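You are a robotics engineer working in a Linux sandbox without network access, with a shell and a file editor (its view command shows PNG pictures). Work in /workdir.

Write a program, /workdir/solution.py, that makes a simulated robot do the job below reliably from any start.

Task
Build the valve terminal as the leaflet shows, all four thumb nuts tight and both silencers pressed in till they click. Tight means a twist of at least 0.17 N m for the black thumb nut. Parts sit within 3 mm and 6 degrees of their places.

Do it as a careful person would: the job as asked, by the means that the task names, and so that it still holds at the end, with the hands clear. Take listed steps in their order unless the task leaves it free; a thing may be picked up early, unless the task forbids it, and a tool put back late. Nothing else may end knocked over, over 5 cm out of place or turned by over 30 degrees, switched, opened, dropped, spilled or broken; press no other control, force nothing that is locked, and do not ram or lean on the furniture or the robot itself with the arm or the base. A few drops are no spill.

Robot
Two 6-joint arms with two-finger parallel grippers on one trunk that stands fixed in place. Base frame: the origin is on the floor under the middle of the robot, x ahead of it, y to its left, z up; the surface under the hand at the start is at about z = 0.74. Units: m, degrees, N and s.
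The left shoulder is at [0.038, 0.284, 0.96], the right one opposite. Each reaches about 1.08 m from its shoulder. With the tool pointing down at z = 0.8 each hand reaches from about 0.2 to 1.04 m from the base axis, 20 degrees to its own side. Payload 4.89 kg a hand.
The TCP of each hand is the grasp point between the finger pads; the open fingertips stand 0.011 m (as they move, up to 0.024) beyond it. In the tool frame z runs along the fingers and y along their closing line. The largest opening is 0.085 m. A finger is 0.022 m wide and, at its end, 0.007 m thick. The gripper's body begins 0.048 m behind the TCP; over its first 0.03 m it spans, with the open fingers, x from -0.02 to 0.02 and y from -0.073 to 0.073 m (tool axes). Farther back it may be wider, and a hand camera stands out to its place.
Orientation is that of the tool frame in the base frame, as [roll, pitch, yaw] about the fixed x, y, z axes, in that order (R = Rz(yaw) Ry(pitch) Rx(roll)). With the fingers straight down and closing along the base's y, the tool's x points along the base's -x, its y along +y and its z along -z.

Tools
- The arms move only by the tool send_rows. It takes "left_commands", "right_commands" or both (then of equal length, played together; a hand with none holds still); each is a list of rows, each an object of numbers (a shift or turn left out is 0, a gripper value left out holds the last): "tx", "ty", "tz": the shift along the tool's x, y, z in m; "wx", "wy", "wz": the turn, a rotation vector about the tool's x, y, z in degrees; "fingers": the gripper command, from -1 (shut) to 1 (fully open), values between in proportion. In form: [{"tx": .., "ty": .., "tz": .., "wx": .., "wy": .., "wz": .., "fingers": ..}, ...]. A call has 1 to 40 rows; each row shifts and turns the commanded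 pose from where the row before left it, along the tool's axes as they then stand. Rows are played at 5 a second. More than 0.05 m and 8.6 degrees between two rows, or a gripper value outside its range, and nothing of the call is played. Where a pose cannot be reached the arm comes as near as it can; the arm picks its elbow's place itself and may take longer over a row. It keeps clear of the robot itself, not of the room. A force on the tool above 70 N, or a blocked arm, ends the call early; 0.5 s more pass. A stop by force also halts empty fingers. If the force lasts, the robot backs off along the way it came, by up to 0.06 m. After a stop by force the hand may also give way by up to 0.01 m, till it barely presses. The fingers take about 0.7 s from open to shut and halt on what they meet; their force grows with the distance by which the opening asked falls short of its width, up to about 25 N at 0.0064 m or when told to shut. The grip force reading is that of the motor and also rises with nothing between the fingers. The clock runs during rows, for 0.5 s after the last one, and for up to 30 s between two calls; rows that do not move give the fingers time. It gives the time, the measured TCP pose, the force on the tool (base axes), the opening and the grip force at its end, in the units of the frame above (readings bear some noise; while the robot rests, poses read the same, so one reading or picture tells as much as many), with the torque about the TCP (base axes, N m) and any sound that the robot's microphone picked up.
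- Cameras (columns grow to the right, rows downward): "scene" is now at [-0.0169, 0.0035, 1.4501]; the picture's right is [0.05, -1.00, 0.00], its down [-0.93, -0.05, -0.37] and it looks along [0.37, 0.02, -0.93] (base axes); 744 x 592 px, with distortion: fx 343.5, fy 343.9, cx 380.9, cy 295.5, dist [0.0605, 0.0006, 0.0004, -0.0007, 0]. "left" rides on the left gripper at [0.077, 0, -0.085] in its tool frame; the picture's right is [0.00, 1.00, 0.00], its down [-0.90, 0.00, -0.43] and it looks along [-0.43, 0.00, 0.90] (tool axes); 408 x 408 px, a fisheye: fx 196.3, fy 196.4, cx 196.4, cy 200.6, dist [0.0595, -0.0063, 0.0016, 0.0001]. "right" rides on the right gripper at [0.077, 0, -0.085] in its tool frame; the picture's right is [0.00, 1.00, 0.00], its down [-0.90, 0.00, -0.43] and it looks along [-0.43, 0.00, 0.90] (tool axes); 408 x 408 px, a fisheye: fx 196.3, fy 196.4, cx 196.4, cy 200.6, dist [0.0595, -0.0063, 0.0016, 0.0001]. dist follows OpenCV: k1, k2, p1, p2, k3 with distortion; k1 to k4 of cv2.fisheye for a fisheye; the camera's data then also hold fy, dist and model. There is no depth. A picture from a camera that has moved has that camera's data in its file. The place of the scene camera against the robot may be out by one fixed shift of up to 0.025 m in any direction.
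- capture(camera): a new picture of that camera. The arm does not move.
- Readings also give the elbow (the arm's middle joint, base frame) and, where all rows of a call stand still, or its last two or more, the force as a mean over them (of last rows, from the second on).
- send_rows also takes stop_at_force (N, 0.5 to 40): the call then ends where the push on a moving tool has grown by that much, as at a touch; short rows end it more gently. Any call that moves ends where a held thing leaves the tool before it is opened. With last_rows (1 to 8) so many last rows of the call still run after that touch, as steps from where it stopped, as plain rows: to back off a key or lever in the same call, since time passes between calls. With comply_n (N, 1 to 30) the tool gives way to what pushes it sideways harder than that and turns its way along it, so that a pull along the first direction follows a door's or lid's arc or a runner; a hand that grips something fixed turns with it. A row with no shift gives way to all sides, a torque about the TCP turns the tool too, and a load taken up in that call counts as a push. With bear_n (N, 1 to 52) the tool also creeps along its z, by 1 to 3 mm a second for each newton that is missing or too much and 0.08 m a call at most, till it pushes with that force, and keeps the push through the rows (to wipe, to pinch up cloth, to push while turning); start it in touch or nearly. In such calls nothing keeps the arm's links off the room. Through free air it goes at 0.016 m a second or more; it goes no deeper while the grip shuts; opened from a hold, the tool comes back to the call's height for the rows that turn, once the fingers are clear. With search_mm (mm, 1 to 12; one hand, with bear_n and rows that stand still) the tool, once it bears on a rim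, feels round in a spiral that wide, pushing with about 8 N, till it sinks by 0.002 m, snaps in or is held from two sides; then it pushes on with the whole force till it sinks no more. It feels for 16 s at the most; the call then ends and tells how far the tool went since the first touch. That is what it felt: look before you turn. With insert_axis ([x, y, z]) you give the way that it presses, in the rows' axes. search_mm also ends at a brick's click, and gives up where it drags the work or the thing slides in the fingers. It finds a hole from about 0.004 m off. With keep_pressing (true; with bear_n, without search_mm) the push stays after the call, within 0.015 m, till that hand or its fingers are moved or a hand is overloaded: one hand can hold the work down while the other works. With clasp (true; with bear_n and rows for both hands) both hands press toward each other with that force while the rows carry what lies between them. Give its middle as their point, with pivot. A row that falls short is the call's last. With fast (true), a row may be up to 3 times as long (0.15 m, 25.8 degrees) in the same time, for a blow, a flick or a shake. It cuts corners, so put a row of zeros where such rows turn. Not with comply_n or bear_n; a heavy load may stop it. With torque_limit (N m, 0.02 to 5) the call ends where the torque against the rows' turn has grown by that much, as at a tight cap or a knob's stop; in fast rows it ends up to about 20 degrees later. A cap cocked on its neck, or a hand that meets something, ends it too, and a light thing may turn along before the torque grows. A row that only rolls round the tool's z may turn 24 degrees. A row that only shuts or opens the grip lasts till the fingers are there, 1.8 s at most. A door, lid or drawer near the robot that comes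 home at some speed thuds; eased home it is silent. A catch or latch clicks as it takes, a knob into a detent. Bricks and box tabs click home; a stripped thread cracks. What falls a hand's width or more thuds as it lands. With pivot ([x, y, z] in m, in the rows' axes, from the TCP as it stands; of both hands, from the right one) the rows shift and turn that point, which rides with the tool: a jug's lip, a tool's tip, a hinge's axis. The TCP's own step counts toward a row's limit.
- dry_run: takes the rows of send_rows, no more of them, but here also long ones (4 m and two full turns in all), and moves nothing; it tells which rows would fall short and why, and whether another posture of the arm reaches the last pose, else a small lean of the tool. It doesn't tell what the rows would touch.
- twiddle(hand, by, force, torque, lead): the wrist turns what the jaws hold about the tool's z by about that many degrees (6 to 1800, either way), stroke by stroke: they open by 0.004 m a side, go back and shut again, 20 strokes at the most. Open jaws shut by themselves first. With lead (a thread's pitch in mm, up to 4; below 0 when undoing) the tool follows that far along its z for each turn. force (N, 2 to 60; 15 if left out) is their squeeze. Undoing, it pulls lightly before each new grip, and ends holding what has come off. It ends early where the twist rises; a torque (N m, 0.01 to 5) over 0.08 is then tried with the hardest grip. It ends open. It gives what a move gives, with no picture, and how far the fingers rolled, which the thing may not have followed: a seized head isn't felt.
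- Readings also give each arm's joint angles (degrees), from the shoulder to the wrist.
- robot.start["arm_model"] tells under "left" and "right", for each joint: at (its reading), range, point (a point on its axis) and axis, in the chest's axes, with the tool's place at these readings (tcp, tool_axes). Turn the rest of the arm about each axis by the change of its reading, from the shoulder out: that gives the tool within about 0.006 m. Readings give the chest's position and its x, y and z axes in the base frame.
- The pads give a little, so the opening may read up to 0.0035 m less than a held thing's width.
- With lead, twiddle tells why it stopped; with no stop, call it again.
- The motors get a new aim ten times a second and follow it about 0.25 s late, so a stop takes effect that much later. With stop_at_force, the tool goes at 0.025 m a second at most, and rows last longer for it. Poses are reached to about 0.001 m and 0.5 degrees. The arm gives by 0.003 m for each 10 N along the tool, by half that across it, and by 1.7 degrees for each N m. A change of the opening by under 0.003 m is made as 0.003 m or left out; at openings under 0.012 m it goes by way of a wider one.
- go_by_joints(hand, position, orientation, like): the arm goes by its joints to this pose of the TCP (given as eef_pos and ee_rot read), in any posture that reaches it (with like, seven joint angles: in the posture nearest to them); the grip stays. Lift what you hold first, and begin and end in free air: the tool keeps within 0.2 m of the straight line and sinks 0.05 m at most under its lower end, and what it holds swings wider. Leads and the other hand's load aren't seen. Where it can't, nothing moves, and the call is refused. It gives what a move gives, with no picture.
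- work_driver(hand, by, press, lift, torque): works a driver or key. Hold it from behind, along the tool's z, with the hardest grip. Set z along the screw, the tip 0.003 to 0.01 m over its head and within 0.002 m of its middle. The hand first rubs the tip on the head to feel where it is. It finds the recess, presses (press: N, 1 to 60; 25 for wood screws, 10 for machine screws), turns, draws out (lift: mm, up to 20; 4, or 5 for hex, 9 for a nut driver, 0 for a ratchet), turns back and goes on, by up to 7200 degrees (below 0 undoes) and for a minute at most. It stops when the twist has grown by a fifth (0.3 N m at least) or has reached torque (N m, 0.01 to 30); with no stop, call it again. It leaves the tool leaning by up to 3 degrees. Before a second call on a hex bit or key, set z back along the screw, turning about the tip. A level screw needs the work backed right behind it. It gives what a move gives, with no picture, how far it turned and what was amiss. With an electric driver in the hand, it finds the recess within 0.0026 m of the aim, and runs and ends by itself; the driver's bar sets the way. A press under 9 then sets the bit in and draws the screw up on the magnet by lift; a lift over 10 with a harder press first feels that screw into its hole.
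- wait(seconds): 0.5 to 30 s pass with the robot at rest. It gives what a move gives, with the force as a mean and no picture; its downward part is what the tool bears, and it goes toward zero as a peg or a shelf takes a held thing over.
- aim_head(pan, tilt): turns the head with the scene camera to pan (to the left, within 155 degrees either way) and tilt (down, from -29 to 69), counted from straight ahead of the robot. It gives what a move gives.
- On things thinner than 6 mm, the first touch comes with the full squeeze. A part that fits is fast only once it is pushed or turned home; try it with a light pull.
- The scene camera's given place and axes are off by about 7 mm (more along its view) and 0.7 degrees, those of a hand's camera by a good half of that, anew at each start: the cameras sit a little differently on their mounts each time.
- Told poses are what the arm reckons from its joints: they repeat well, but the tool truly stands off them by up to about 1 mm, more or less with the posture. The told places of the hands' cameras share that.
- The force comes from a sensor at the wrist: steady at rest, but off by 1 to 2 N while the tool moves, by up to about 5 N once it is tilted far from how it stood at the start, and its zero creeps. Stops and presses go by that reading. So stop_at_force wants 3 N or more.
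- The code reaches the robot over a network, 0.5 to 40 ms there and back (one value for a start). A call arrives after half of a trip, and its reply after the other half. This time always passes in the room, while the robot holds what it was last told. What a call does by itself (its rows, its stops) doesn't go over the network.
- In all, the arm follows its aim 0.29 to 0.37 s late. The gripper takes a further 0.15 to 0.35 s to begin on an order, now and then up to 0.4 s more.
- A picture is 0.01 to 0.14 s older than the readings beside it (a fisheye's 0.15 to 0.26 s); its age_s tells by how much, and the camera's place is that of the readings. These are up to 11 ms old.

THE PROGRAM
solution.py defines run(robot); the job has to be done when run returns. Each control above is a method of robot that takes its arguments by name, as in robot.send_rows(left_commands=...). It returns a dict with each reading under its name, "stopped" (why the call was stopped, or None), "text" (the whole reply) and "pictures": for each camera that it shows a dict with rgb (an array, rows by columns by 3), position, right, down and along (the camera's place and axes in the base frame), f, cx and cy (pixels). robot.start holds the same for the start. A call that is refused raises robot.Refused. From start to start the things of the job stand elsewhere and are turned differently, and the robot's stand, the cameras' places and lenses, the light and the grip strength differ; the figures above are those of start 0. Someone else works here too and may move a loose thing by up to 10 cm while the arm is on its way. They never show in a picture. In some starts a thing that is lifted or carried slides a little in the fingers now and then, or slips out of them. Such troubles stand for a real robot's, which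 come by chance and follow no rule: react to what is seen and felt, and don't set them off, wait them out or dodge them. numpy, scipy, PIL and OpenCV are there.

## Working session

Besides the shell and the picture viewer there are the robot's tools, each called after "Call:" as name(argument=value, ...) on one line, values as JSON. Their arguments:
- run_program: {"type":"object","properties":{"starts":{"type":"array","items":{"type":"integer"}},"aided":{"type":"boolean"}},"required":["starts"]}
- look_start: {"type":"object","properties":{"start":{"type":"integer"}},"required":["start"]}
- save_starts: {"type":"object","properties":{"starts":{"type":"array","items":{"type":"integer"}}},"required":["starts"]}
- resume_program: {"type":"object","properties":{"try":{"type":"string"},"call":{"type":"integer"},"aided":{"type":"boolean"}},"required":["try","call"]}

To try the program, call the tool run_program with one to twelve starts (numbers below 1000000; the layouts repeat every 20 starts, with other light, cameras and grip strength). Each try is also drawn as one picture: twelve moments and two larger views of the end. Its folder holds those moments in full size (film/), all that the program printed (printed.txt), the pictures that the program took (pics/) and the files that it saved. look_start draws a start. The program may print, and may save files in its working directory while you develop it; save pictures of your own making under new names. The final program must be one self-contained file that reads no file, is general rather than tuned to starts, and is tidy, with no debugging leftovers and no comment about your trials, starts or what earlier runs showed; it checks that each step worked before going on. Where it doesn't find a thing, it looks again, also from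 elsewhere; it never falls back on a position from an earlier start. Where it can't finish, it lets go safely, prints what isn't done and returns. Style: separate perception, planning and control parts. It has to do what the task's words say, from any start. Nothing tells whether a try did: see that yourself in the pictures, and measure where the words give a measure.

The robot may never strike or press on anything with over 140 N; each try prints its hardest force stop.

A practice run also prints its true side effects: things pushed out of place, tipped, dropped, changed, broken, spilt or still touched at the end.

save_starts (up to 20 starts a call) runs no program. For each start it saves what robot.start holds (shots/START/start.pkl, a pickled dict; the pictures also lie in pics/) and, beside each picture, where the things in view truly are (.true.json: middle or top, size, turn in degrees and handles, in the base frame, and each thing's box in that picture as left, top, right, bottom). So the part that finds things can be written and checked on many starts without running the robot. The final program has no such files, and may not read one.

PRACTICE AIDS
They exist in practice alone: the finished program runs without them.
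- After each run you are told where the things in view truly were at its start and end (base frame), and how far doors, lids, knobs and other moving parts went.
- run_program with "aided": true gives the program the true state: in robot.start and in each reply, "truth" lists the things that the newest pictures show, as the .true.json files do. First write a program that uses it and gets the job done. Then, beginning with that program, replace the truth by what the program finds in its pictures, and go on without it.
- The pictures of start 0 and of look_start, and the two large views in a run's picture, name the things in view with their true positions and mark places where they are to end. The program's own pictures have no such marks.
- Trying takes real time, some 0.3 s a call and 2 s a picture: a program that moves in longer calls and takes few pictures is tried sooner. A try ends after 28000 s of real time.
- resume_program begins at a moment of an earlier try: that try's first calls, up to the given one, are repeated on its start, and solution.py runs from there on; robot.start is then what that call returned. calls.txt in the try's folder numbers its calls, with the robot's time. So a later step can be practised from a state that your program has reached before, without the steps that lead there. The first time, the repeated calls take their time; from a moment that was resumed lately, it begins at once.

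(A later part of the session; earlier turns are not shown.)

```bash
cd /workdir/dev; cat src/e_survey.py src/f_fixtures.py src/g_bench.py
```

```text
def climb(rate, steps, halvings):
    """The change, in multiples of the steps and of their halves, that a rating likes best."""
    change = np.zeros(len(steps))
    best = rate(change)
    for level in range(halvings + 1):
        for _ in range(12):
            before = best
            for step in np.diag(steps)[np.nonzero(steps)] / 2 ** level:
                for trial in (change + step, change - step):
                    value = rate(trial)
                    if value > best:
                        best, change = value, trial
                        break
            if best == before:
                break
    return change


class Survey:
    """The paint in some pictures that no known thing accounts for."""

    def __init__(self, pictures):
        self.paints = {picture: dict(picture.paints) for picture in pictures}

    def cancel(self, picture, mask, paints):
        maps = self.paints[picture]
        for paint in paints:
            maps[paint] = np.where(mask & (maps[paint] > 0), 0, maps[paint])

    def confine(self, mat):
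        """Disregard the floor, the wall and the neighbours' benches."""
        for picture in self.paints:
            self.cancel(picture, ~picture.mask(mat.pose, [WORK_AREA]), ("black", "grey", "print"))

    def explain(self, body, grow=2):
        for picture, maps in self.paints.items():
            for paint in {solid.paint for solid in body.shape.solids}:
                mask = picture.mask(body.pose, [s for s in body.shape.solids if s.paint == paint], grow)
                self.cancel(picture, mask & ((picture.paints[paint] > 0) | (paint == "print")), list(maps))

    def views(self, point, count):
        """The nearest pictures that have the point in view."""
        seeing = [picture for picture in self.paints if picture.read(picture.clear, picture.project([point]))[0]]
        return sorted(seeing, key=lambda picture: np.linalg.norm(picture.eye - point))[:count]

    def match(self, body, picture):
        """How many pixels speak for the body standing there, less those that speak against it."""
        eye = carry(inverse(body.pose), picture.eye)
        solids = sorted(body.shape.hull, key=lambda solid: -np.sum((solid.middle - eye) ** 2))
        solids += [solid for solid in body.shape.solids if solid.mark and solid.lid @ (eye - solid.middle) > 0]
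        outlines = list(picture.outlines(body.pose, solids))
        pixels = np.vstack(outlines)
        if not len(pixels):
            return 0.0
        low, high = (np.clip(corner, 0, picture.camera.size).astype(int)
                     for corner in (pixels.min(axis=0), pixels.max(axis=0) + 2))
        if np.any(high <= low):
            return 0.0
        canvas = np.zeros((high - low)[::-1], np.uint8)
        numbers = {solid.paint: number for number, solid in enumerate(solids, 1)}
        for solid, outline in zip(solids, outlines):
            fill(canvas, outline - low, numbers[solid.paint])
        window = np.s_[low[1]:high[1], low[0]:high[0]]
        return sum(cv2.sumElems(self.paints[picture][paint][window] * (canvas == number))[0]
                   for paint, number in numbers.items()) / 100

    def rate(self, body, pictures=None):
        return sum(self.match(body, picture) for picture in pictures or self.paints)

    def adjust(self, body, steps, halvings, pictures=None, axes=np.eye(3)):
        """The body moved, in steps along and about the axes, to where it matches best."""
        moved = lambda change: body.moved(axes @ change[:3], axes @ change[3:])
        return moved(climb(lambda change: self.rate(moved(change), pictures), steps, halvings))

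    def place(self, guesses, steps, halvings=3, tries=3):
        """The best match near one of the guesses."""
        guesses = sorted(guesses, key=self.rate, reverse=True)[:tries]
        return max((self.adjust(guess, steps, halvings) for guess in guesses), key=self.rate)

    def quality(self, body, pictures):
        """From 1 for a clean match down to 0, also where the same paint goes on all round."""
        area, around = 1, []
        for picture in pictures:
            inner, near, far = (picture.mask(body.pose, body.shape.hull, grow) & picture.clear for grow in (0, 3, 7))
            area += inner.sum()
            around += list(self.paints[picture][body.shape.solids[0].paint][far & ~near] > 0)
        return self.rate(body, pictures) / area - np.mean(around or [0])


def lying(kind, up, yaw, point, ground):
    """A part lying at that point with its direction up pointing upward."""
    rotation = spin(Z * yaw) @ spin(swing(up, Z))
    frame = pose(point - rotation @ kind.shape.middle, rotation)
    return Part(kind.shape, shifted(frame, Z * (ground - carry(frame, kind.shape.corners)[:, 2].min())), kind)


class Terrain:
    """The height of what a loose part may rest on, in cells over the work area."""

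    CELL = 0.004

    def __init__(self, mat, bodies):
        self.frame, self.low = mat.pose, WORK_AREA.corners.min(axis=0)[:2]
        self.supports = [Body(TABLE, mat.pose), mat, *bodies]
        u, v = np.meshgrid(*(np.arange(a, b, self.CELL) for a, b in zip(self.low, WORK_AREA.corners.max(axis=0))))
        self.heights = np.full(u.shape, TABLE_HEIGHT, np.float32)
        broad = [carry(body.pose, solid.corners) for body in self.supports for solid in body.shape.hull
                 if np.ptp(solid.corners, axis=0)[:2].min() > 0.022]
        for corners in sorted(broad, key=lambda corners: corners[:, 2].max()):
            fill(self.heights, self.cells(corners), corners[:, 2].max())
        self.points = carry(mat.pose, np.stack([u, v, 0 * u], axis=-1))
        self.points[..., 2] = self.heights

    def cells(self, points):
        return (carry(inverse(self.frame), points)[..., :2] - self.low) / self.CELL

    def rest(self, kind, up, yaw, point):
        return lying(kind, up, yaw, point, Picture.read(self.heights, self.cells([point]))[0])

    def uneven(self, point):
        ring = point + 0.02 * np.array([X, Y, -X, -Y])
        return np.ptp(Picture.read(self.heights, self.cells(ring))) > 0.002

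    def gap(self, body):
        """How far a body is from just touching its support."""
        return abs(min(body.distance(support, 0.02) for support in self.supports))


FLAT = np.array([0.006, 0.006, 0.004, 0, 0, 12])
FREE = np.array([0.003, 0.003, 0.003, 8, 8, 8])
SHIFT = np.array([0.003, 0.003, 0.004, 0, 0, 0])


def likely_poses(survey, terrain, kind, point, pictures):
    """Ways for a part of this kind to lie at about that point."""
    rate = lambda part: survey.rate(part, pictures)
    for halvings in (0, 1):
        guesses = []
        for up in kind.rests:
            yaws = [0] if kind.round and up[2] else range(0, 360, 20)
            guesses += sorted((terrain.rest(kind, up, yaw, point) for yaw in yaws), key=rate)[-1 - halvings:]
        flat = sorted((survey.adjust(guess, FLAT, halvings, pictures) for guess in guesses), key=rate)
        point = flat[-1].middle
    flat = [survey.adjust(part, FLAT / 4, 1, pictures) for part in flat[-4:]]
    tilted = [survey.adjust(part, FREE, 2, pictures) for part in flat]
    if kind.slants and terrain.uneven(point):
        tilted += sorted((survey.adjust(terrain.rest(kind, spin(Y * slant) @ Z, yaw, point), SHIFT, 1, pictures)
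                          for slant in (90, *kind.slants) for yaw in range(0, 360, 30)), key=rate)[-24:]
    return flat + tilted


MARK_COLOURS = {"black": (-0.5, -0.5, -0.5), "yellow": (1.5, 0, -1.5), "lettering": (-1, 1, 0)}


def mark_evidence(part, pictures):
    """Above zero where the holes, the lamp and the lettering show at their places; below where they fail to."""
    total = 0.0
    for picture, mark in itertools.product(pictures, part.shape.solids):
        middle = carry(part.pose, mark.middle)
        sight = picture.eye - middle
        facing = part.pose[:3, :3] @ mark.lid @ unit(sight)
        if not mark.mark or mark.paint not in MARK_COLOURS or facing < 0.3 or part.hides(picture.eye, middle):
            continue
        radius = np.ptp(mark.corners, axis=0)[:2].min() / 2
        rim = mark.corners - mark.middle
        inner, outer = (picture.project(carry(part.pose, mark.middle + offsets))
                        for offsets in (rim / 3, rim + unit(rim) * radius * 0.8))
        if picture.read(picture.clear, outer).all():
            inside, outside = (np.log(np.median(picture.read(picture.rgb, p), axis=0).clip(0) + 6) for p in (inner, outer))
            total += np.clip((inside - outside) @ MARK_COLOURS[mark.paint] - 0.15, -0.15, 0.3) * facing / (sight @ sight)
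    return total / sum(1 / np.sum((picture.eye - part.middle) ** 2) for picture in pictures)


def is_level(part, tolerance=0.8):
    """Whether a part lies as it would on a flat surface."""
    slopes = np.degrees(np.arcsin(abs(part.pose[2, :3]).clip(0, 1)))
    return slopes.max() > 90 - tolerance or (part.kind.round and slopes[2] < tolerance)


def best_pose(survey, terrain, candidates, pictures, others):
    """The candidate, or its twin, that agrees best with the paint, the edges, the marks and the support."""
    candidates = sorted(candidates, key=lambda part: survey.rate(part, pictures), reverse=True)
    most, merits = max(1, survey.rate(candidates[0], pictures)), {}
    for part in candidates:
        if merits and survey.rate(part, pictures) < 0.7 * most:
            break
        level = is_level(part) and not (part.kind.slants and terrain.uneven(part.middle) and abs(part.pose[2, 2]) < 0.5)
        tilt = 0.05 if level else 10
        agreement = fit_edges(part, pictures, others, [0.003, 0.003, 0.003, tilt, tilt, 8], reach=3)
        merit = (survey.rate(part, pictures) / most + agreement - 0.08 * (not level)
                 - 0.04 * max(0, terrain.gap(part) / MM - 1.5))
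        for twin in [part] + [part.moved(0, part.pose[:3, :3] @ axis * 180) for axis in part.kind.twins]:
            merits[twin] = merit + 0.6 * mark_evidence(twin, pictures) + 0.02 * twin.pose[2, 2]
    part = max(merits, key=merits.get)
    if part.kind.round:
        part.pose = part.pose @ turned(Z * (heading(part.pose[2, :3]) - 90))
    part.quality = survey.quality(part, pictures)
    return part


def find_parts(survey, terrain, others, near=None):
    """The loose parts that the survey's pictures show, if wished only those near a point."""
    found = []
    probes = terrain.points[None] + np.array([0.009, 0.024])[:, None, None, None] * Z
    pixels = {picture: picture.project(probes.reshape(-1, 3)) for picture in survey.paints}
    seen = sum(picture.read(picture.clear, where).astype(int) for picture, where in pixels.items())
    for paints in (["blue"], ["green"], ["orange"], ["red"], ["black", "grey"]):
        untried = (seen >= min(2, len(pixels))).reshape(probes.shape[:3])
        if near is not None:
            untried &= np.linalg.norm((probes - near)[..., :2], axis=-1) < 0.16
        for _ in range(20):
            votes = sum(np.max([picture.read(survey.paints[picture][paint], where) for paint in paints], axis=0) / 100
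                        for picture, where in pixels.items())
            votes = (votes / np.maximum(seen, 1)).reshape(untried.shape).clip(-0.2)
            peaks = sum(share * ndimage.gaussian_filter(votes, (0, blur, blur)) for share, blur in ((1, 1.2), (0.5, 4)))
            cell = np.unravel_index((peaks * untried).argmax(), peaks.shape)
            if not untried[cell] or peaks[cell] < 0.25:
                break
            untried &= np.linalg.norm((probes - probes[cell])[..., :2], axis=-1) > 0.018
            pictures = survey.views(probes[cell], 4)
            candidates = [part for kind in KINDS if kind.paint in paints
                          for part in likely_poses(survey, terrain, kind, probes[cell], pictures)]
            part = best_pose(survey, terrain, candidates, pictures, others + found)
            if part.quality > 0.3:
                found.append(part)
                survey.explain(part)
    return found


def grid_of(shape, frame, xs, ys, yaws):
    return [Body(shape, frame @ pose((x, y, 0), spin(Z * yaw))) for x, y, yaw in itertools.product(xs, ys, yaws)]


SLIDE = np.array([0.02, 0.02, 0, 0, 0, 4])


def find_mat(picture):
    survey = Survey([picture])
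    guesses = grid_of(MAT, pose(Z * MAT_TOP), np.arange(0.3, 1, 0.05), np.arange(-0.3, 0.31, 0.1), (-105, -90, -75))
    mat = survey.place(guesses, SLIDE)
    return mat if survey.quality(mat, [picture]) > 0.2 else None


def find_leaflet(picture, mat):
    survey = Survey([picture])
    survey.confine(mat)
    behind = shifted(mat.pose, Z * (TABLE_HEIGHT - MAT_TOP))
    return survey.place(grid_of(LEAFLET, behind, np.arange(-0.3, 0.31, 0.05), np.arange(0.26, 0.48, 0.04), [0]), SLIDE)


def find_manifold(pictures, mat, leaflet):
    """Roughly where the manifold stands on the mat; it may be the other way round."""
    survey = Survey(pictures)
    survey.confine(mat)
    survey.explain(leaflet)
    guesses = grid_of(Shape(*MANIFOLD.hull[:2]), shifted(mat.pose, Z * (MANIFOLD_TOP - MAT_TOP)),
                      np.arange(-0.32, 0.33, 0.04), np.arange(-0.12, 0.13, 0.04), range(0, 180, 20))
    return Body(MANIFOLD, survey.place(guesses, SLIDE).pose)


def orient_manifold(manifold, pictures):
    """The manifold as close pictures show it, the right way round."""
    survey = Survey(pictures)
    guesses = [Body(MANIFOLD, manifold.pose @ turned(Z * yaw)) for yaw in (0, 180)]
    return survey.place(guesses, SLIDE, halvings=4)


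def calibrate(manifold, pictures, others):
    """Correct a hand camera's mount from views of the manifold. Gives the share of edges that agree."""
    camera, survey = pictures[0].camera, Survey(pictures)
    moved = lambda change, by: manifold.moved((*change[:2], 0) - by, Z * change[2])
    change = climb(lambda c: sum(survey.match(moved(c, p.pose[:3, :3] @ c[3:]), p) for p in pictures),
                   np.array([0.004, 0.004, 2, 0.004, 0.004, 0.004]), 2)
    manifold.pose, camera.mount = moved(change, 0 * Z).pose, camera.mount @ pose(change[3:])
    for reach in (6, 3):
        share = fit_edges(manifold, pictures, others, [0.01, 0.01, 2e-5, 1e-3, 1e-3, 3], reach=reach, calibrate=True)
    return share



class Bench:
    """What is known of the things on the table."""

    def __init__(self, picture, mat):
        self.mat = mat
        self.leaflet = find_leaflet(picture, mat)
        self.manifold = find_manifold([picture], mat, self.leaflet)
        self.loose = []
        self.filled = {}  # for each slot with a part in it, how high that stands above its place

    def seat(self, slot, height=0.0):
        return self.manifold.pose @ pose(np.array(slot.place) * MM + Z * height)

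    @property
    def mounted(self):
        return [Body(slot.kind.shape, self.seat(slot, height)) for slot, height in self.filled.items()]

    @property
    def terrain(self):
        return Terrain(self.mat, [self.manifold, *self.mounted])

    def obstacles(self, without=None):
        return [Body(TABLE, self.mat.pose), self.mat, self.leaflet, self.manifold, *self.mounted,
                *(part for part in self.loose if part is not without)]

    def spares(self, kind):
        """The loose parts of a kind, and how many more there must be somewhere."""
        needed = sum(slot.kind is kind and slot not in self.filled for slot in LEAFLET_STEPS)
        parts = sorted((part for part in self.loose if part.kind is kind), key=lambda part: -part.quality)[:needed]
        return parts, needed - len(parts)

    def survey(self, pictures):
        """A survey of the pictures in which all that is not loose is accounted for."""
        survey = Survey(pictures)
        survey.confine(self.mat)
        for body in (self.mat, self.leaflet, self.manifold, *self.mounted):
            survey.explain(body, grow=3)
        return survey

    def refine_furniture(self, pictures):
        survey = Survey(pictures)
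        self.mat = survey.adjust(self.mat, SLIDE / 2, 4)
        survey.confine(self.mat)
        survey.explain(self.manifold)
        self.leaflet = survey.adjust(self.leaflet, SLIDE / 2, 3)

    def track_manifold(self, pictures, others=()):
        """Follow the manifold in close pictures. Tells whether it is about where it was."""
        trial = replace(self.manifold)
        slack = [0.002, 0.002, 1e-6, 1e-3, 1e-3, 0.7]
        if fit_edges(trial, pictures, [*self.mounted, *others], slack, reach=3) < 0.4:
            return False
        self.manifold.pose = trial.pose
        return True

    def regain_manifold(self, pictures):
        """Find the manifold after it has been moved."""
        steps = np.arange(-0.12, 0.13, 0.03)
        self.manifold = Survey(pictures).place(grid_of(MANIFOLD, self.manifold.pose, steps, steps, (-25, 0, 25)), SLIDE, 4)
        return self.track_manifold(pictures)

    def update_parts(self, pictures, near=None):
        """Drop the parts that are gone, add new ones, and measure anew what lies at the point near."""
        survey = self.survey(pictures)

        def remains(part):
            if near is not None and np.linalg.norm(part.middle - near) < 0.02:
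                return False
            views = [view for view in survey.views(part.middle, 4) if angle_between(view.eye - part.middle, Z) < 55
                     and not any(body.hides(view.eye, part.middle) for body in self.obstacles(without=part))]
            return len(views) < 2 or survey.quality(part, views) > -0.4

        self.loose = [part for part in self.loose if remains(part)]
        for part in self.loose:
            survey.explain(part)
        for part in find_parts(survey, self.terrain, [self.manifold, *self.mounted, *self.loose], near):
            self.loose = [other for other in self.loose if part.distance(other, MM) > -0.004] + [part]

    def confirm(self, part, pictures):
        """Whether the last of the pictures still shows the part at its place; if so, that is refined."""
        if self.survey(pictures[-1:]).quality(part, pictures[-1:]) < 0.15:
            return False
        tilt = 0.05 if is_level(part) else 2
        others = [self.manifold, *self.mounted, *(other for other in self.loose if other is not part)]
        fit_edges(part, pictures, others, [0.002, 0.002, 0.001, tilt, tilt, 2], reach=3)
        return True

    def misfit(self, slot, pictures):
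        """By what distance and angle the pictures show a part off its place in a slot."""
        survey, part = Survey(pictures), Body(slot.kind.shape, self.seat(slot))
        part = survey.place([part.moved(Z * height) for height in np.arange(0, slot.entry, 0.005)], FLAT / 2, 2)
        fit_edges(part, pictures, [self.manifold, *self.mounted], [0.001, 0.001, 0.003, 0.5, 0.5, 3], reach=3)
        return gap(part.pose, self.seat(slot)) if survey.quality(part, pictures) > 0.15 else (np.inf, 0)


def measure_load(load, picture):
    """The pose of a held part in the tool frame. It may have slid between the pads, most likely downward."""
    tool, survey = picture.carrier, Survey([picture])
    held, across = Body(load.shape, tool @ load.pose), unit(np.cross(Z, tool[:3, 1]))
    axes = np.c_[across, tool[:3, 1], np.cross(across, tool[:3, 1])]
    fits = [survey.adjust(held, np.array([sideways, 0, 0.003, 0, 0, 0]), 2, axes=axes) for sideways in (0, 0.003)]
    for fit, sideways in zip(fits, (1e-4, 0.003)):
        fit_edges(fit, [picture], [], [sideways, 5e-5, 0.004, 0.05, 2, 0.05], axes)
    fit = fits[1] if abs((fits[1].middle - fits[0].middle) @ across) > 0.0035 else fits[0]
    return inverse(tool) @ fit.pose if np.linalg.norm(fit.middle - held.middle) > 0.0018 else load.pose
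```

```bash
cd /workdir/dev; cat src/k_arm.py src/l_space.py src/m_grasps.py devlog.py rl.py
```

```text
class Arm:
    """Kinematics of one arm in its elbow-up posture."""

    def __init__(self, model, chest):
        points, axes = np.array(model["point"]) + chest, np.array(model["axis"])
        self.side = -axes[0][2]
        self.base = points[0]
        self.range = np.delete(np.array(model["range"]), 2, axis=0)
        across = axes[1]
        in_plane = lambda v: np.linalg.norm(np.cross(v, across))
        self.upper = in_plane(points[3] - points[1])
        self.fore = in_plane(points[4] - points[3])
        tcp, along = np.array(model["tcp"]) + chest, np.array(model["tool_axes"])[2]
        self.tool = (tcp - points[5]) @ along
        wrist = tcp - self.tool * along
        self.link = (wrist - points[5]) @ axes[5] * self.side
        self.offset = (wrist - self.base) @ across
        self.park = pointing_down((0.38, 0.36 * self.side, 1.42))
        self.surroundings = [Body(ARM_COLUMN, pose(self.base * (1, side, 1))) for side in (1, -1)]
        self.surroundings.append(Body(PARKED_ARM, pose(self.park[:3, 3] * (1, -1, 1))))

    def allows(self, joints):
        """Whether the joints keep clear of their ends, and the elbow is neither straight nor folded."""
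        return np.all((joints > self.range[:, 0] + 5) & (joints < self.range[:, 1] - 5)) and 14 < joints[2] < 149

    def strain(self, tool):
        """How awkward a tool pose is: about 0 for an easy one, infinite where it is out of reach."""
        solution = self.solve(tool)
        if not solution or not self.allows(solution[0]):
            return np.inf
        inward, _, elbow, _, _, roll = solution[0]
        return ((lean_of(tool) / 45) ** 3 + abs(roll) / 400 + max(0, inward - 35) / 50
                + max(0, elbow - 130, 45 - elbow) / 25)

    def solve(self, tool):
        """Joint angles and the chain of joint centres for a tool pose; None if out of reach."""
        along = tool[:3, 2]
        wrist = tool[:3, 3] - self.tool * along
        reach = wrist - self.base
        radius = np.hypot(*reach[:2])
        if radius < abs(self.offset) + 0.02:
            return None
        pan = np.arctan2(reach[1], reach[0]) - np.arcsin(self.offset / radius)
        out, across = np.array([np.cos(pan), np.sin(pan), 0]), np.array([-np.sin(pan), np.cos(pan), 0])
        link = unit(np.cross(along, across))
        target = reach - self.link * link
        r, h = target @ out, target[2]
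        bend = (r * r + h * h - self.upper ** 2 - self.fore ** 2) / (2 * self.upper * self.fore)
        if abs(bend) > 1:
            return None
        elbow = np.arccos(bend)
        lift = np.arctan2(r, h) - np.arctan2(self.fore * np.sin(elbow), self.upper + self.fore * bend)
        pitch = np.arctan2(-link[2], link @ out)
        roll = np.arctan2(tool[:3, 1] @ link, -tool[:3, 0] @ link)
        joints = np.degrees([-self.side * pan, lift, elbow, lift + elbow - pitch,
                             np.arccos(-self.side * (along @ across)), -self.side * roll])
        shoulder = self.base + self.offset * across
        knee = self.upper * (np.sin(lift) * out + np.cos(lift) * Z)
        chain = np.array([shoulder, shoulder + knee, self.base + knee,
                          self.base + r * out + h * Z, self.base + target, wrist])
        return joints, chain


def glide(arm, start, goal, step=0.04, turn=8.0):
    """Poses in small steps from start to goal, rolling the way that the last joint allows."""
    def coordinates(tool):
        lean = swing(-Z, tool[:3, 2])
        yaw = heading((spin(-lean) @ tool[:3, :3] @ FINGERS_DOWN)[:, 0])
        solution = arm.solve(tool)
        if solution:
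            rolled = arm.side * (solution[0][5] - solution[0][0])
            yaw = rolled + wrap(yaw - rolled)
        return np.r_[tool[:3, 3], lean, yaw]

    first = coordinates(start)
    change = coordinates(goal) - first
    count = int(np.ceil(max(np.linalg.norm(change[:3]) / step, np.linalg.norm(change[3:]) / turn, 0.5)))
    return [pose(c[:3], spin(c[3:6]) @ spin(Z * c[6]) @ FINGERS_DOWN)
            for c in first + change * np.arange(1, count + 1)[:, None] / count]


class Space:
    """Where a hand can go among the obstacles, with its opening and with its load (in the tool frame)."""

    ARM_RADIUS = 0.05
    TRAVEL_ROOM = 0.02

    def __init__(self, arm, obstacles, width, load=None):
        self.arm, self.obstacles, self.load = arm, obstacles + arm.surroundings, load
        self.hand = hand_shape(round(width / MM))

    def room(self, tool, limit=0.01):
        """The smallest gap to an obstacle, at most limit; negative also where the arm does not reach."""
        solution = self.arm.solve(tool)
        if not solution or not self.arm.allows(solution[0]):
            return -1.0
        chain = solution[1][2:]
        links = np.vstack([np.linspace(a, b, 5) for a, b in zip(chain, chain[1:])])
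        moving = [Body(self.hand, tool)] + ([Body(self.load.shape, tool @ self.load.pose)] if self.load else [])
        for obstacle in self.obstacles:
            near = obstacle.shape.distance(carry(inverse(obstacle.pose), links), limit + self.ARM_RADIUS)
            limit = min(limit, near - self.ARM_RADIUS, *(body.distance(obstacle, limit) for body in moving))
            if limit < -0.005:
                break
        return limit

    def passes(self, start, goal, room):
        """Whether the straight way keeps that much room, and the roll goes without a jump."""
        poses = [start] + glide(self.arm, start, goal, step=0.02)
        if any(self.room(tool, room + MM) < room for tool in poses[1:]):
            return False
        rolls = [solution[0][5] for solution in map(self.arm.solve, poses) if solution]
        return np.all(abs(np.diff(rolls)) < 90)

    def route(self, start, goal):
        """The corners of a way up, across and down from start to goal; None if there is none."""
        leaving, arriving = (np.clip(self.room(end), 0, 0.01) - 0.003 for end in (start, goal))
        far = np.linalg.norm(goal[:2, 3] - start[:2, 3]) > 0.2
        lowest = max(min(start[2, 3], goal[2, 3]), TABLE_HEIGHT + 0.15 * far)
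        for height in lowest + np.array([0, 0.02, 0.045, 0.08, 0.13, 0.2, 0.28]):
            up, over = raised(start, height), raised(goal, height)
            if not (self.passes(start, up, leaving) and self.passes(over, goal, arriving)):
                continue
            midway = glide(self.arm, up, over)
            midway = midway[len(midway) // 2]
            outward = unit((midway[:3, 3] - self.arm.base) * (1, 1, 0))
            for detour in (0, -0.08, 0.1, -0.16, 0.2):
                across = [up, shifted(midway, outward * detour), over] if detour else [up, over]
                if all(self.passes(a, b, self.TRAVEL_ROOM) for a, b in zip(across, across[1:])):
                    return across + [goal]
        return None

    def viewpoints(self, start, target, distance, merit):
        """Free tool poses whose camera has the target in clear view, the best first.

        merit rates a tool pose and the direction from the target to the camera."""
        screens = [body for body in self.obstacles if body.shape.distance(carry(inverse(body.pose), [target]), 1) > 0.004]
        options = []
        for yaw, lean, aside, farther in itertools.product(
                range(0, 360, 30), (0, 14, -14, 28, -28, -42), (0, 0.5, -0.5), (1, 1.25, 1.6)):
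            tool = pointing_down((0, 0, 0), yaw, lean)
            sight = (tool @ CAMERA_MOUNT)[:3, :3] @ unit(np.array([aside, -0.42, 1]))
            tool[:3, 3] = target - sight * distance * farther - carry(tool, CAMERA_MOUNT[:3, 3])
            effort = gap(start, tool)[1] / 600 + abs(lean) / 200 + (farther - 1)
            options.append((effort - merit(tool, -sight), tool))
        for _, tool in sorted(options, key=lambda option: option[0]):
            eye = carry(tool, CAMERA_MOUNT[:3, 3])
            if self.room(tool, 0.03) > self.TRAVEL_ROOM + 0.003 and not any(body.hides(eye, target) for body in screens):
                yield tool


STAND_OFF = 0.065
STEEPEST = 62
FINGER_ROOM = 0.0015
SPREAD_TO_TAKE, SPREAD_TO_LET_GO = 0.012, 0.008


@dataclass(eq=False)
class Grasp:
    """The tool's pose in a part's frame, and the directions that may point up when the part is set down so."""
    pose: np.ndarray
    width: float
    cost: float
    stands: list


@functools.lru_cache(maxsize=None)
def grasps_of(kind):
    part, grasps = Body(kind.shape, pose()), []
    for rank, (axis, width, point, depths) in enumerate(kind.pinches):
        for angle, side, depth in itertools.product(range(0, 360, 15), (1, -1), depths):
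            along = spin(axis * angle) @ np.roll(axis, 1)
            tool = pose(np.array(point) * MM + along * (depth * MM - fingertip(width * MM)),
                        np.c_[np.cross(side * axis, along), side * axis, along])
            if Body(hand_shape(width + 3), tool).distance(part, MM) < 0:
                continue
            for yaw in range(0, 180, 30) if kind.round and not axis[2] else [0]:
                spun = turned(Z * yaw) @ tool
                hand = carry(spun, hand_shape(width).corners)
                stands = [up for up in kind.stands if angle_between(-spun[:3, 2], np.array(up)) < STEEPEST
                          and (hand @ up).min() > (kind.shape.corners @ up).min() + FINGER_ROOM]
                grasps.append(Grasp(spun, width * MM, 0.3 * rank + 0.06 * (depths[0] - depth), stands))
    return grasps


@functools.lru_cache(maxsize=None)
def leads_to_slot(kind, grasp, moves):
    """Whether a part taken with this grasp may be mounted in so many moves, if nothing is in the way."""
    if moves == 1:
        return lean_of(grasp.pose) < kind.slot_lean
    return any(stands_ready(kind, up, moves - 1) for up in grasp.stands)


@functools.lru_cache(maxsize=None)
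def stands_ready(kind, up, moves):
    return any(up in grasp.stands and leads_to_slot(kind, grasp, moves) for grasp in grasps_of(kind))


def can_grip(arm, obstacles, tool, width, spread):
    """Whether the hand can go along its fingers to this pose, shut there, and rise."""
    opened, shut = Space(arm, obstacles, width + spread), Space(arm, obstacles, width)
    return (all(shut.room(shifted(tool, Z * height)) > FINGER_ROOM for height in (0, 0.02, 0.05, 0.09))
            and all(opened.room(backed(tool, distance)) > FINGER_ROOM for distance in (0, 0.02, 0.04, STAND_OFF)))


@dataclass(eq=False)
class Transfer:
    """One arm takes a part with a grasp and brings it to a pose: into its slot if final, else onto the mat."""
    arm: Arm
    grasp: Grasp
    target: np.ndarray
    final: bool


class Planner:
    """Finds ways to bring a part to a slot; it is set down and taken anew where it must be turned or handed on."""

    def __init__(self, bench, part, slot, penalties):
        self.bench, self.part, self.slot, self.penalties = bench, part, slot, penalties
        self.obstacles = bench.obstacles(without=part)

    def transfers(self):
        """First moves that lead to the slot, the best first. A tilted part is first put on level ground."""
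        for moves in range(1 if is_level(self.part, 4) else 2, 5):
            yield from self.search(self.part.pose, moves)

    def search(self, frame, moves):
        kind, options = self.part.kind, []
        for grasp in grasps_of(kind):
            tool = frame @ grasp.pose
            if lean_of(tool) < STEEPEST and leads_to_slot(kind, grasp, moves):
                leans = [lean_of(grasp.pose)] if moves == 1 else [
                    angle_between(-grasp.pose[:3, 2], np.array(up)) for up in self.stands(grasp, moves)]
                cost = grasp.cost + (min(leans) / 45) ** 3
                options += [(cost + arm.strain(tool) + penalty(tool), arm, grasp) for arm, penalty in self.penalties.items()]
        dead_ends = []
        for cost, arm, grasp in sorted(options, key=lambda option: option[0]):
            tool = frame @ grasp.pose
            if np.isinf(cost) or dead_ends.count(arm) >= 6:
                continue
            if not can_grip(arm, self.obstacles, tool, grasp.width, SPREAD_TO_TAKE):
                continue
            if moves == 1:
                targets = self.seats(arm, grasp, tool)
            else:
                targets = (spot for up in self.stands(grasp, moves)
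                           for spot in itertools.islice(self.spots(arm, grasp, tool, up), 4)
                           if any(self.search(spot, moves - 1)))
            for target in itertools.islice(targets, 2):
                yield Transfer(arm, grasp, target, moves == 1)
            dead_ends.append(arm)

    def stands(self, grasp, moves):
        return [up for up in grasp.stands if stands_ready(self.part.kind, up, moves - 1)]

    def reachable(self, arm, grasp, tool, frames):
        """Those of the part's poses at which the hand can let go of it, the easiest first."""
        effort = lambda frame: arm.strain(frame @ grasp.pose) + gap(tool, frame @ grasp.pose)[1] / 300
        return (frame for frame in sorted(frames, key=effort)
                if can_grip(arm, self.obstacles, frame @ grasp.pose, grasp.width, SPREAD_TO_LET_GO))

    def seats(self, arm, grasp, tool):
        yaws = range(0, 360, 15) if self.part.kind.round else [0]
        return self.reachable(arm, grasp, tool, [self.bench.seat(self.slot) @ turned(Z * yaw) for yaw in yaws])

    def free_points(self):
        """Points on the mat with room round them, the best first."""
        points = carry(self.bench.mat.pose, list(itertools.product(np.arange(-0.34, 0.35, 0.04), np.arange(-0.1, 0.11, 0.04), [0])))
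        things = [carry(body.pose, body.shape.skin) for body in self.obstacles[1:]]
        things = np.vstack([skin[skin[:, 2] > MAT_TOP + 0.003] for skin in things])
        room = np.array([np.linalg.norm((things - point)[:, :2], axis=1).min() for point in points])
        inside = [self.bench.manifold.shape.distance(carry(inverse(self.bench.manifold.pose), [point]), MM) < MM for point in points + Z * 0.01]
        cost = (0.15 * np.linalg.norm(points - self.part.middle, axis=1) - room.clip(0, 0.09)
                + 0.15 * np.linalg.norm(points[:, :2] - (0.5, 0), axis=1))
        return [points[index] for index in np.argsort(cost) if room[index] > 0.035 and not inside[index]]

    def spots(self, arm, grasp, tool, up):
        """Poses on the mat to set the part down in, with the direction up pointing upward."""
        kind, tried = self.part.kind, []
        for point in self.free_points:
            if any(np.linalg.norm(point - other) < 0.07 for other in tried):
                continue
            tried.append(point)
            parts = [lying(kind, np.array(up), yaw, point, MAT_TOP) for yaw in range(0, 360, 30)]
            frames = [part.pose for part in parts
                      if all(part.moved(Z * 0.012).distance(body, 0.02) > 0.01 for body in self.obstacles)]
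            yield from itertools.islice(self.reachable(arm, grasp, tool, frames), 1)


def screwing_range(arm, obstacles, tool, width):
    """The widest range of yaws, from the highest down, through which an upright hand can roll at a place."""
    solution, spaces = arm.solve(tool), [Space(arm, obstacles, width + spread) for spread in (0, SPREAD_TO_LET_GO)]
    if not solution:
        return []
    free = lambda yaw: all(space.room(pointing_down(tool[:3, 3] + Z * height, yaw)) > 0.003
                           for space in spaces for height in (0, 0.03))
    yaws = np.arange(144, -145, -6) - arm.side * solution[0][0]
    return max((list(run) for is_free, run in itertools.groupby(yaws, free) if is_free), key=len, default=[])


# ---- development log (not part of the final program)
import time, pickle, resource, traceback
class Spy:
    def __init__(s, robot): s.r=robot; s.start=robot.start; s.Refused=robot.Refused; s.n=0; s.t=0; s.truth=robot.start.get('truth'); s.last={}; s.pic=0; s.shots=[]
    def __getattr__(s, name):
        def call(**a):
            r=getattr(s.r,name)(**a); s.n+=1; s.t=r.get('t',s.t)
            if name=='capture':
                s.truth=r.get('truth'); s.pic+=1; d=dict(r['pictures'][a['camera']]); d.update(cam=a['camera'],truth=s.truth,read={k:v for k,v in s.last.items() if k not in('pictures','truth','text')},t=s.t,n=s.n); s.shots.append(d)
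            elif 't' in r: s.last=r
            extra=[l[:150] for l in r['text'].split('\n') if l.startswith('heard') or (l.startswith('stopped') and 'as was asked' not in l and 'amount asked' not in l) or 'fall short' in l or 'fell short' in l]
            if extra: log('      !',name,extra)
            return r
        return call
def log(*a):
    with open('log.txt','a') as f: print('%4d %6.1f p%-3d'%(SPY.n,SPY.t,len(SPY.shots)-1),*a,file=f)
def vs_truth(body,word=None):
    if not SPY.truth: return ''
    c=body.middle; T=[t for t in SPY.truth if word is None or word in t['name']]
    if not T: return 'unseen'
    t=min(T,key=lambda t:np.linalg.norm(np.array(t['centre'])-c)); yaw=Rotation.from_matrix(body.pose[:3,:3]).as_euler('xyz',degrees=True)[2]
    return f"[err {np.round((c-t['centre'])*1e3,1)} yaw {wrap(yaw-t['yaw']):.1f} tilt {angle_between(body.pose[:3,2],Z):.1f}/{t['tilt']}]"
def dsc(p): return f"{p.kind.name} {np.round(p.middle,3)} tilt {angle_between(p.pose[:3,2],Z):.0f} q {p.quality:.2f} {vs_truth(p,p.kind.name.split()[-1])}"
def hook(owner,name,after=None,before=None):
    f=getattr(owner,name) if not isinstance(owner,dict) else owner[name]
    def g(*a,**k):
        if before: log(before(*a,**k))
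        r=f(*a,**k)
        if after:
            m=after(r,*a,**k)
            if m: log(m)
        return r
    if isinstance(owner,dict): owner[name]=g
    else: setattr(owner,name,g)
G=globals()
_si=Setback.__init__
def _init(s,*a): _si(s,*a); log('SETBACK',*a)
Setback.__init__=_init
hook(G,'calibrate',lambda r,m,P,o: f"calibrate {len(P)} share {r:.2f} mount {np.round((inverse(CAMERA_MOUNT)@P[0].camera.mount)[:3,3]*1e3,1)} {np.round(spin_of((inverse(CAMERA_MOUNT)@P[0].camera.mount)[:3,:3]),2)} {vs_truth(m,'manifold')}")
hook(Bench,'refine_furniture',lambda r,b,P: f"furniture mat {np.round(b.mat.pose[:2,3],3)} {heading(b.mat.pose[:3,0]):.1f} leaflet {np.round(b.leaflet.pose[:2,3],3)} {heading(b.leaflet.pose[:3,0]):.1f}")
hook(Bench,'update_parts',lambda r,b,P,near=None: f"  update {len(P)} pics, {len(b.loose)} loose"+('' if near is not None else ''.join('\n                    '+dsc(p) for p in b.loose)))
hook(Lookout,'examine',lambda r,s,p: f"  examined {s.hand.name} {len(r[1])} "+dsc(r[0]))
hook(Lookout,'search_near',before=lambda s,p: f'search_near {np.round(p,3)}')
hook(Lookout,'sweep',before=lambda s: f'sweep {s.sweeps}')
hook(Fitter,'complete',before=lambda s,slot: f'== {slot.name}   cpu {time.process_time():.0f}')
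hook(Fitter,'approach',lambda r,s,p,slot: f"  plan {s.hand.name} w {r.grasp.width*1e3:.0f} c {r.grasp.cost:.2f} lean {lean_of(p.pose@r.grasp.pose):.0f}>{lean_of(r.target@r.grasp.pose):.0f} final {r.final} {np.round(r.target[:3,3],3)}")
hook(Bench,'confirm',lambda r,b,p,P: f"  confirm {r} q {b.survey(P[-1:]).quality(p,P[-1:]):.2f} "+dsc(p))
hook(Fitter,'take',lambda r,s,*a: f"  took w {s.hand.reading('width')} f {s.hand.reading('grasp_force')}")
_ml=measure_load
def measure_load(load,pic):
    r=_ml(load,pic); e=r@inverse(load.pose); c=carry(r,load.shape.middle)-load.middle; SPY.shots[-1]['load']=(load.kind.name,load.pose,r,load.grasp.width); SPY.shots[-1]['mount']=pic.camera.mount
    log(f"  load d {np.round(c*1e3,1)} {np.round(spin_of(e[:3,:3]),1)} {vs_truth(Body(load.shape,pic.carrier@r),load.kind.name.split()[-1])}"); return r
_fe=fit_edges
def fit_edges(*a,**k):
    SPY.share=_fe(*a,**k); return SPY.share
_tm=Bench.track_manifold
def _track(b,P,o=()):
    old=b.manifold.pose; r=_tm(b,P,o); e=inverse(old)@b.manifold.pose; SPY.shots[-1].update(M=b.manifold.pose,mount=P[0].camera.mount,filled={s.name:h for s,h in b.filled.items()})
    log(f"  track {SPY.share:.2f} d {np.round(e[:2,3]*1e3,1)} {spin_of(e[:3,:3])[2]:.2f}"); return r
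Bench.track_manifold=_track
hook(Bench,'misfit',lambda r,*a: f"  misfit {r[0]*1e3:.1f} {r[1]:.1f}")
_feel=Hand.feel
def _f(s,goal,step=MM,force=4):
    r=_feel(s,goal,step,force)
    if r or step==MM: log(f"    feel {r} short {np.round((s.tool-goal)[:3,3]*1e3,1)} F {s.reading('force')}")
    return r
Hand.feel=_f
hook(Hand,'roll',lambda r,s,a,**k: a>0 and f"    roll {a:.0f}: {r:.0f} twist {s.twist} F {s.reading('force')} w {s.reading('width')} {s.reading('grasp_force')}")
hook(Hand,'bear',lambda r,s,f: f"    bear {f} snaps {s.snaps} z {s.tool[2,3]:.4f} F {s.reading('force')}")
hook(Fitter,'turn_firmly',lambda r,s,st,z: f"  firm zero {z} angle {r[0]:.0f} peak {r[1]:.2f}")
hook(Fitter,'set_down',lambda r,s,f: '  set down')
_run=run
def run(robot):
    global SPY
    np.set_printoptions(precision=4,suppress=True,linewidth=200)
    SPY=Spy(robot); t0=time.time()
    try: _run(SPY)
    except Exception: log(traceback.format_exc()); raise
    finally:
        log('END real',round(time.time()-t0),'cpu',round(time.process_time()),'MB',resource.getrusage(resource.RUSAGE_SELF).ru_maxrss//1024)
        pickle.dump(SPY.shots,open('shots.pkl','wb'))
exec(open('lab.py').read())
K={k.name:k for k in KINDS}
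class Run:
    def __init__(s,name):
        s.dir=glob.glob(f'/workdir/runs/{name}*')[0]; s.S=pickle.load(open(s.dir+'/shots.pkl','rb')); s.cams={}
        for x in s.S:
            if x['cam'] not in s.cams: s.cams[x['cam']]=Camera(x,np.eye(4) if x['cam']=='scene' else CAMERA_MOUNT)
            if 'mount' in x: s.cams[x['cam']].mount=x['mount']
    def pic(s,i):
        x=s.S[i]; h=x['cam']
        if h=='scene': return Picture(x['rgb'],s.cams[h],pose(x['position'],ortho(np.stack([x['right'],x['down'],x['along']],1))))
        return Picture(x['rgb'],s.cams[h],tool_of(x['read'],h),hand_shape(round((x['load'][3] if 'load' in x else x['read'][h+'_width'])*1000)))
    def truth(s,i,word,near):
        T=[t for t in s.S[i]['truth'] if word in t['name']]
        return min(T,key=lambda t:np.linalg.norm(np.array(t['centre'])-near)) if T else None
```

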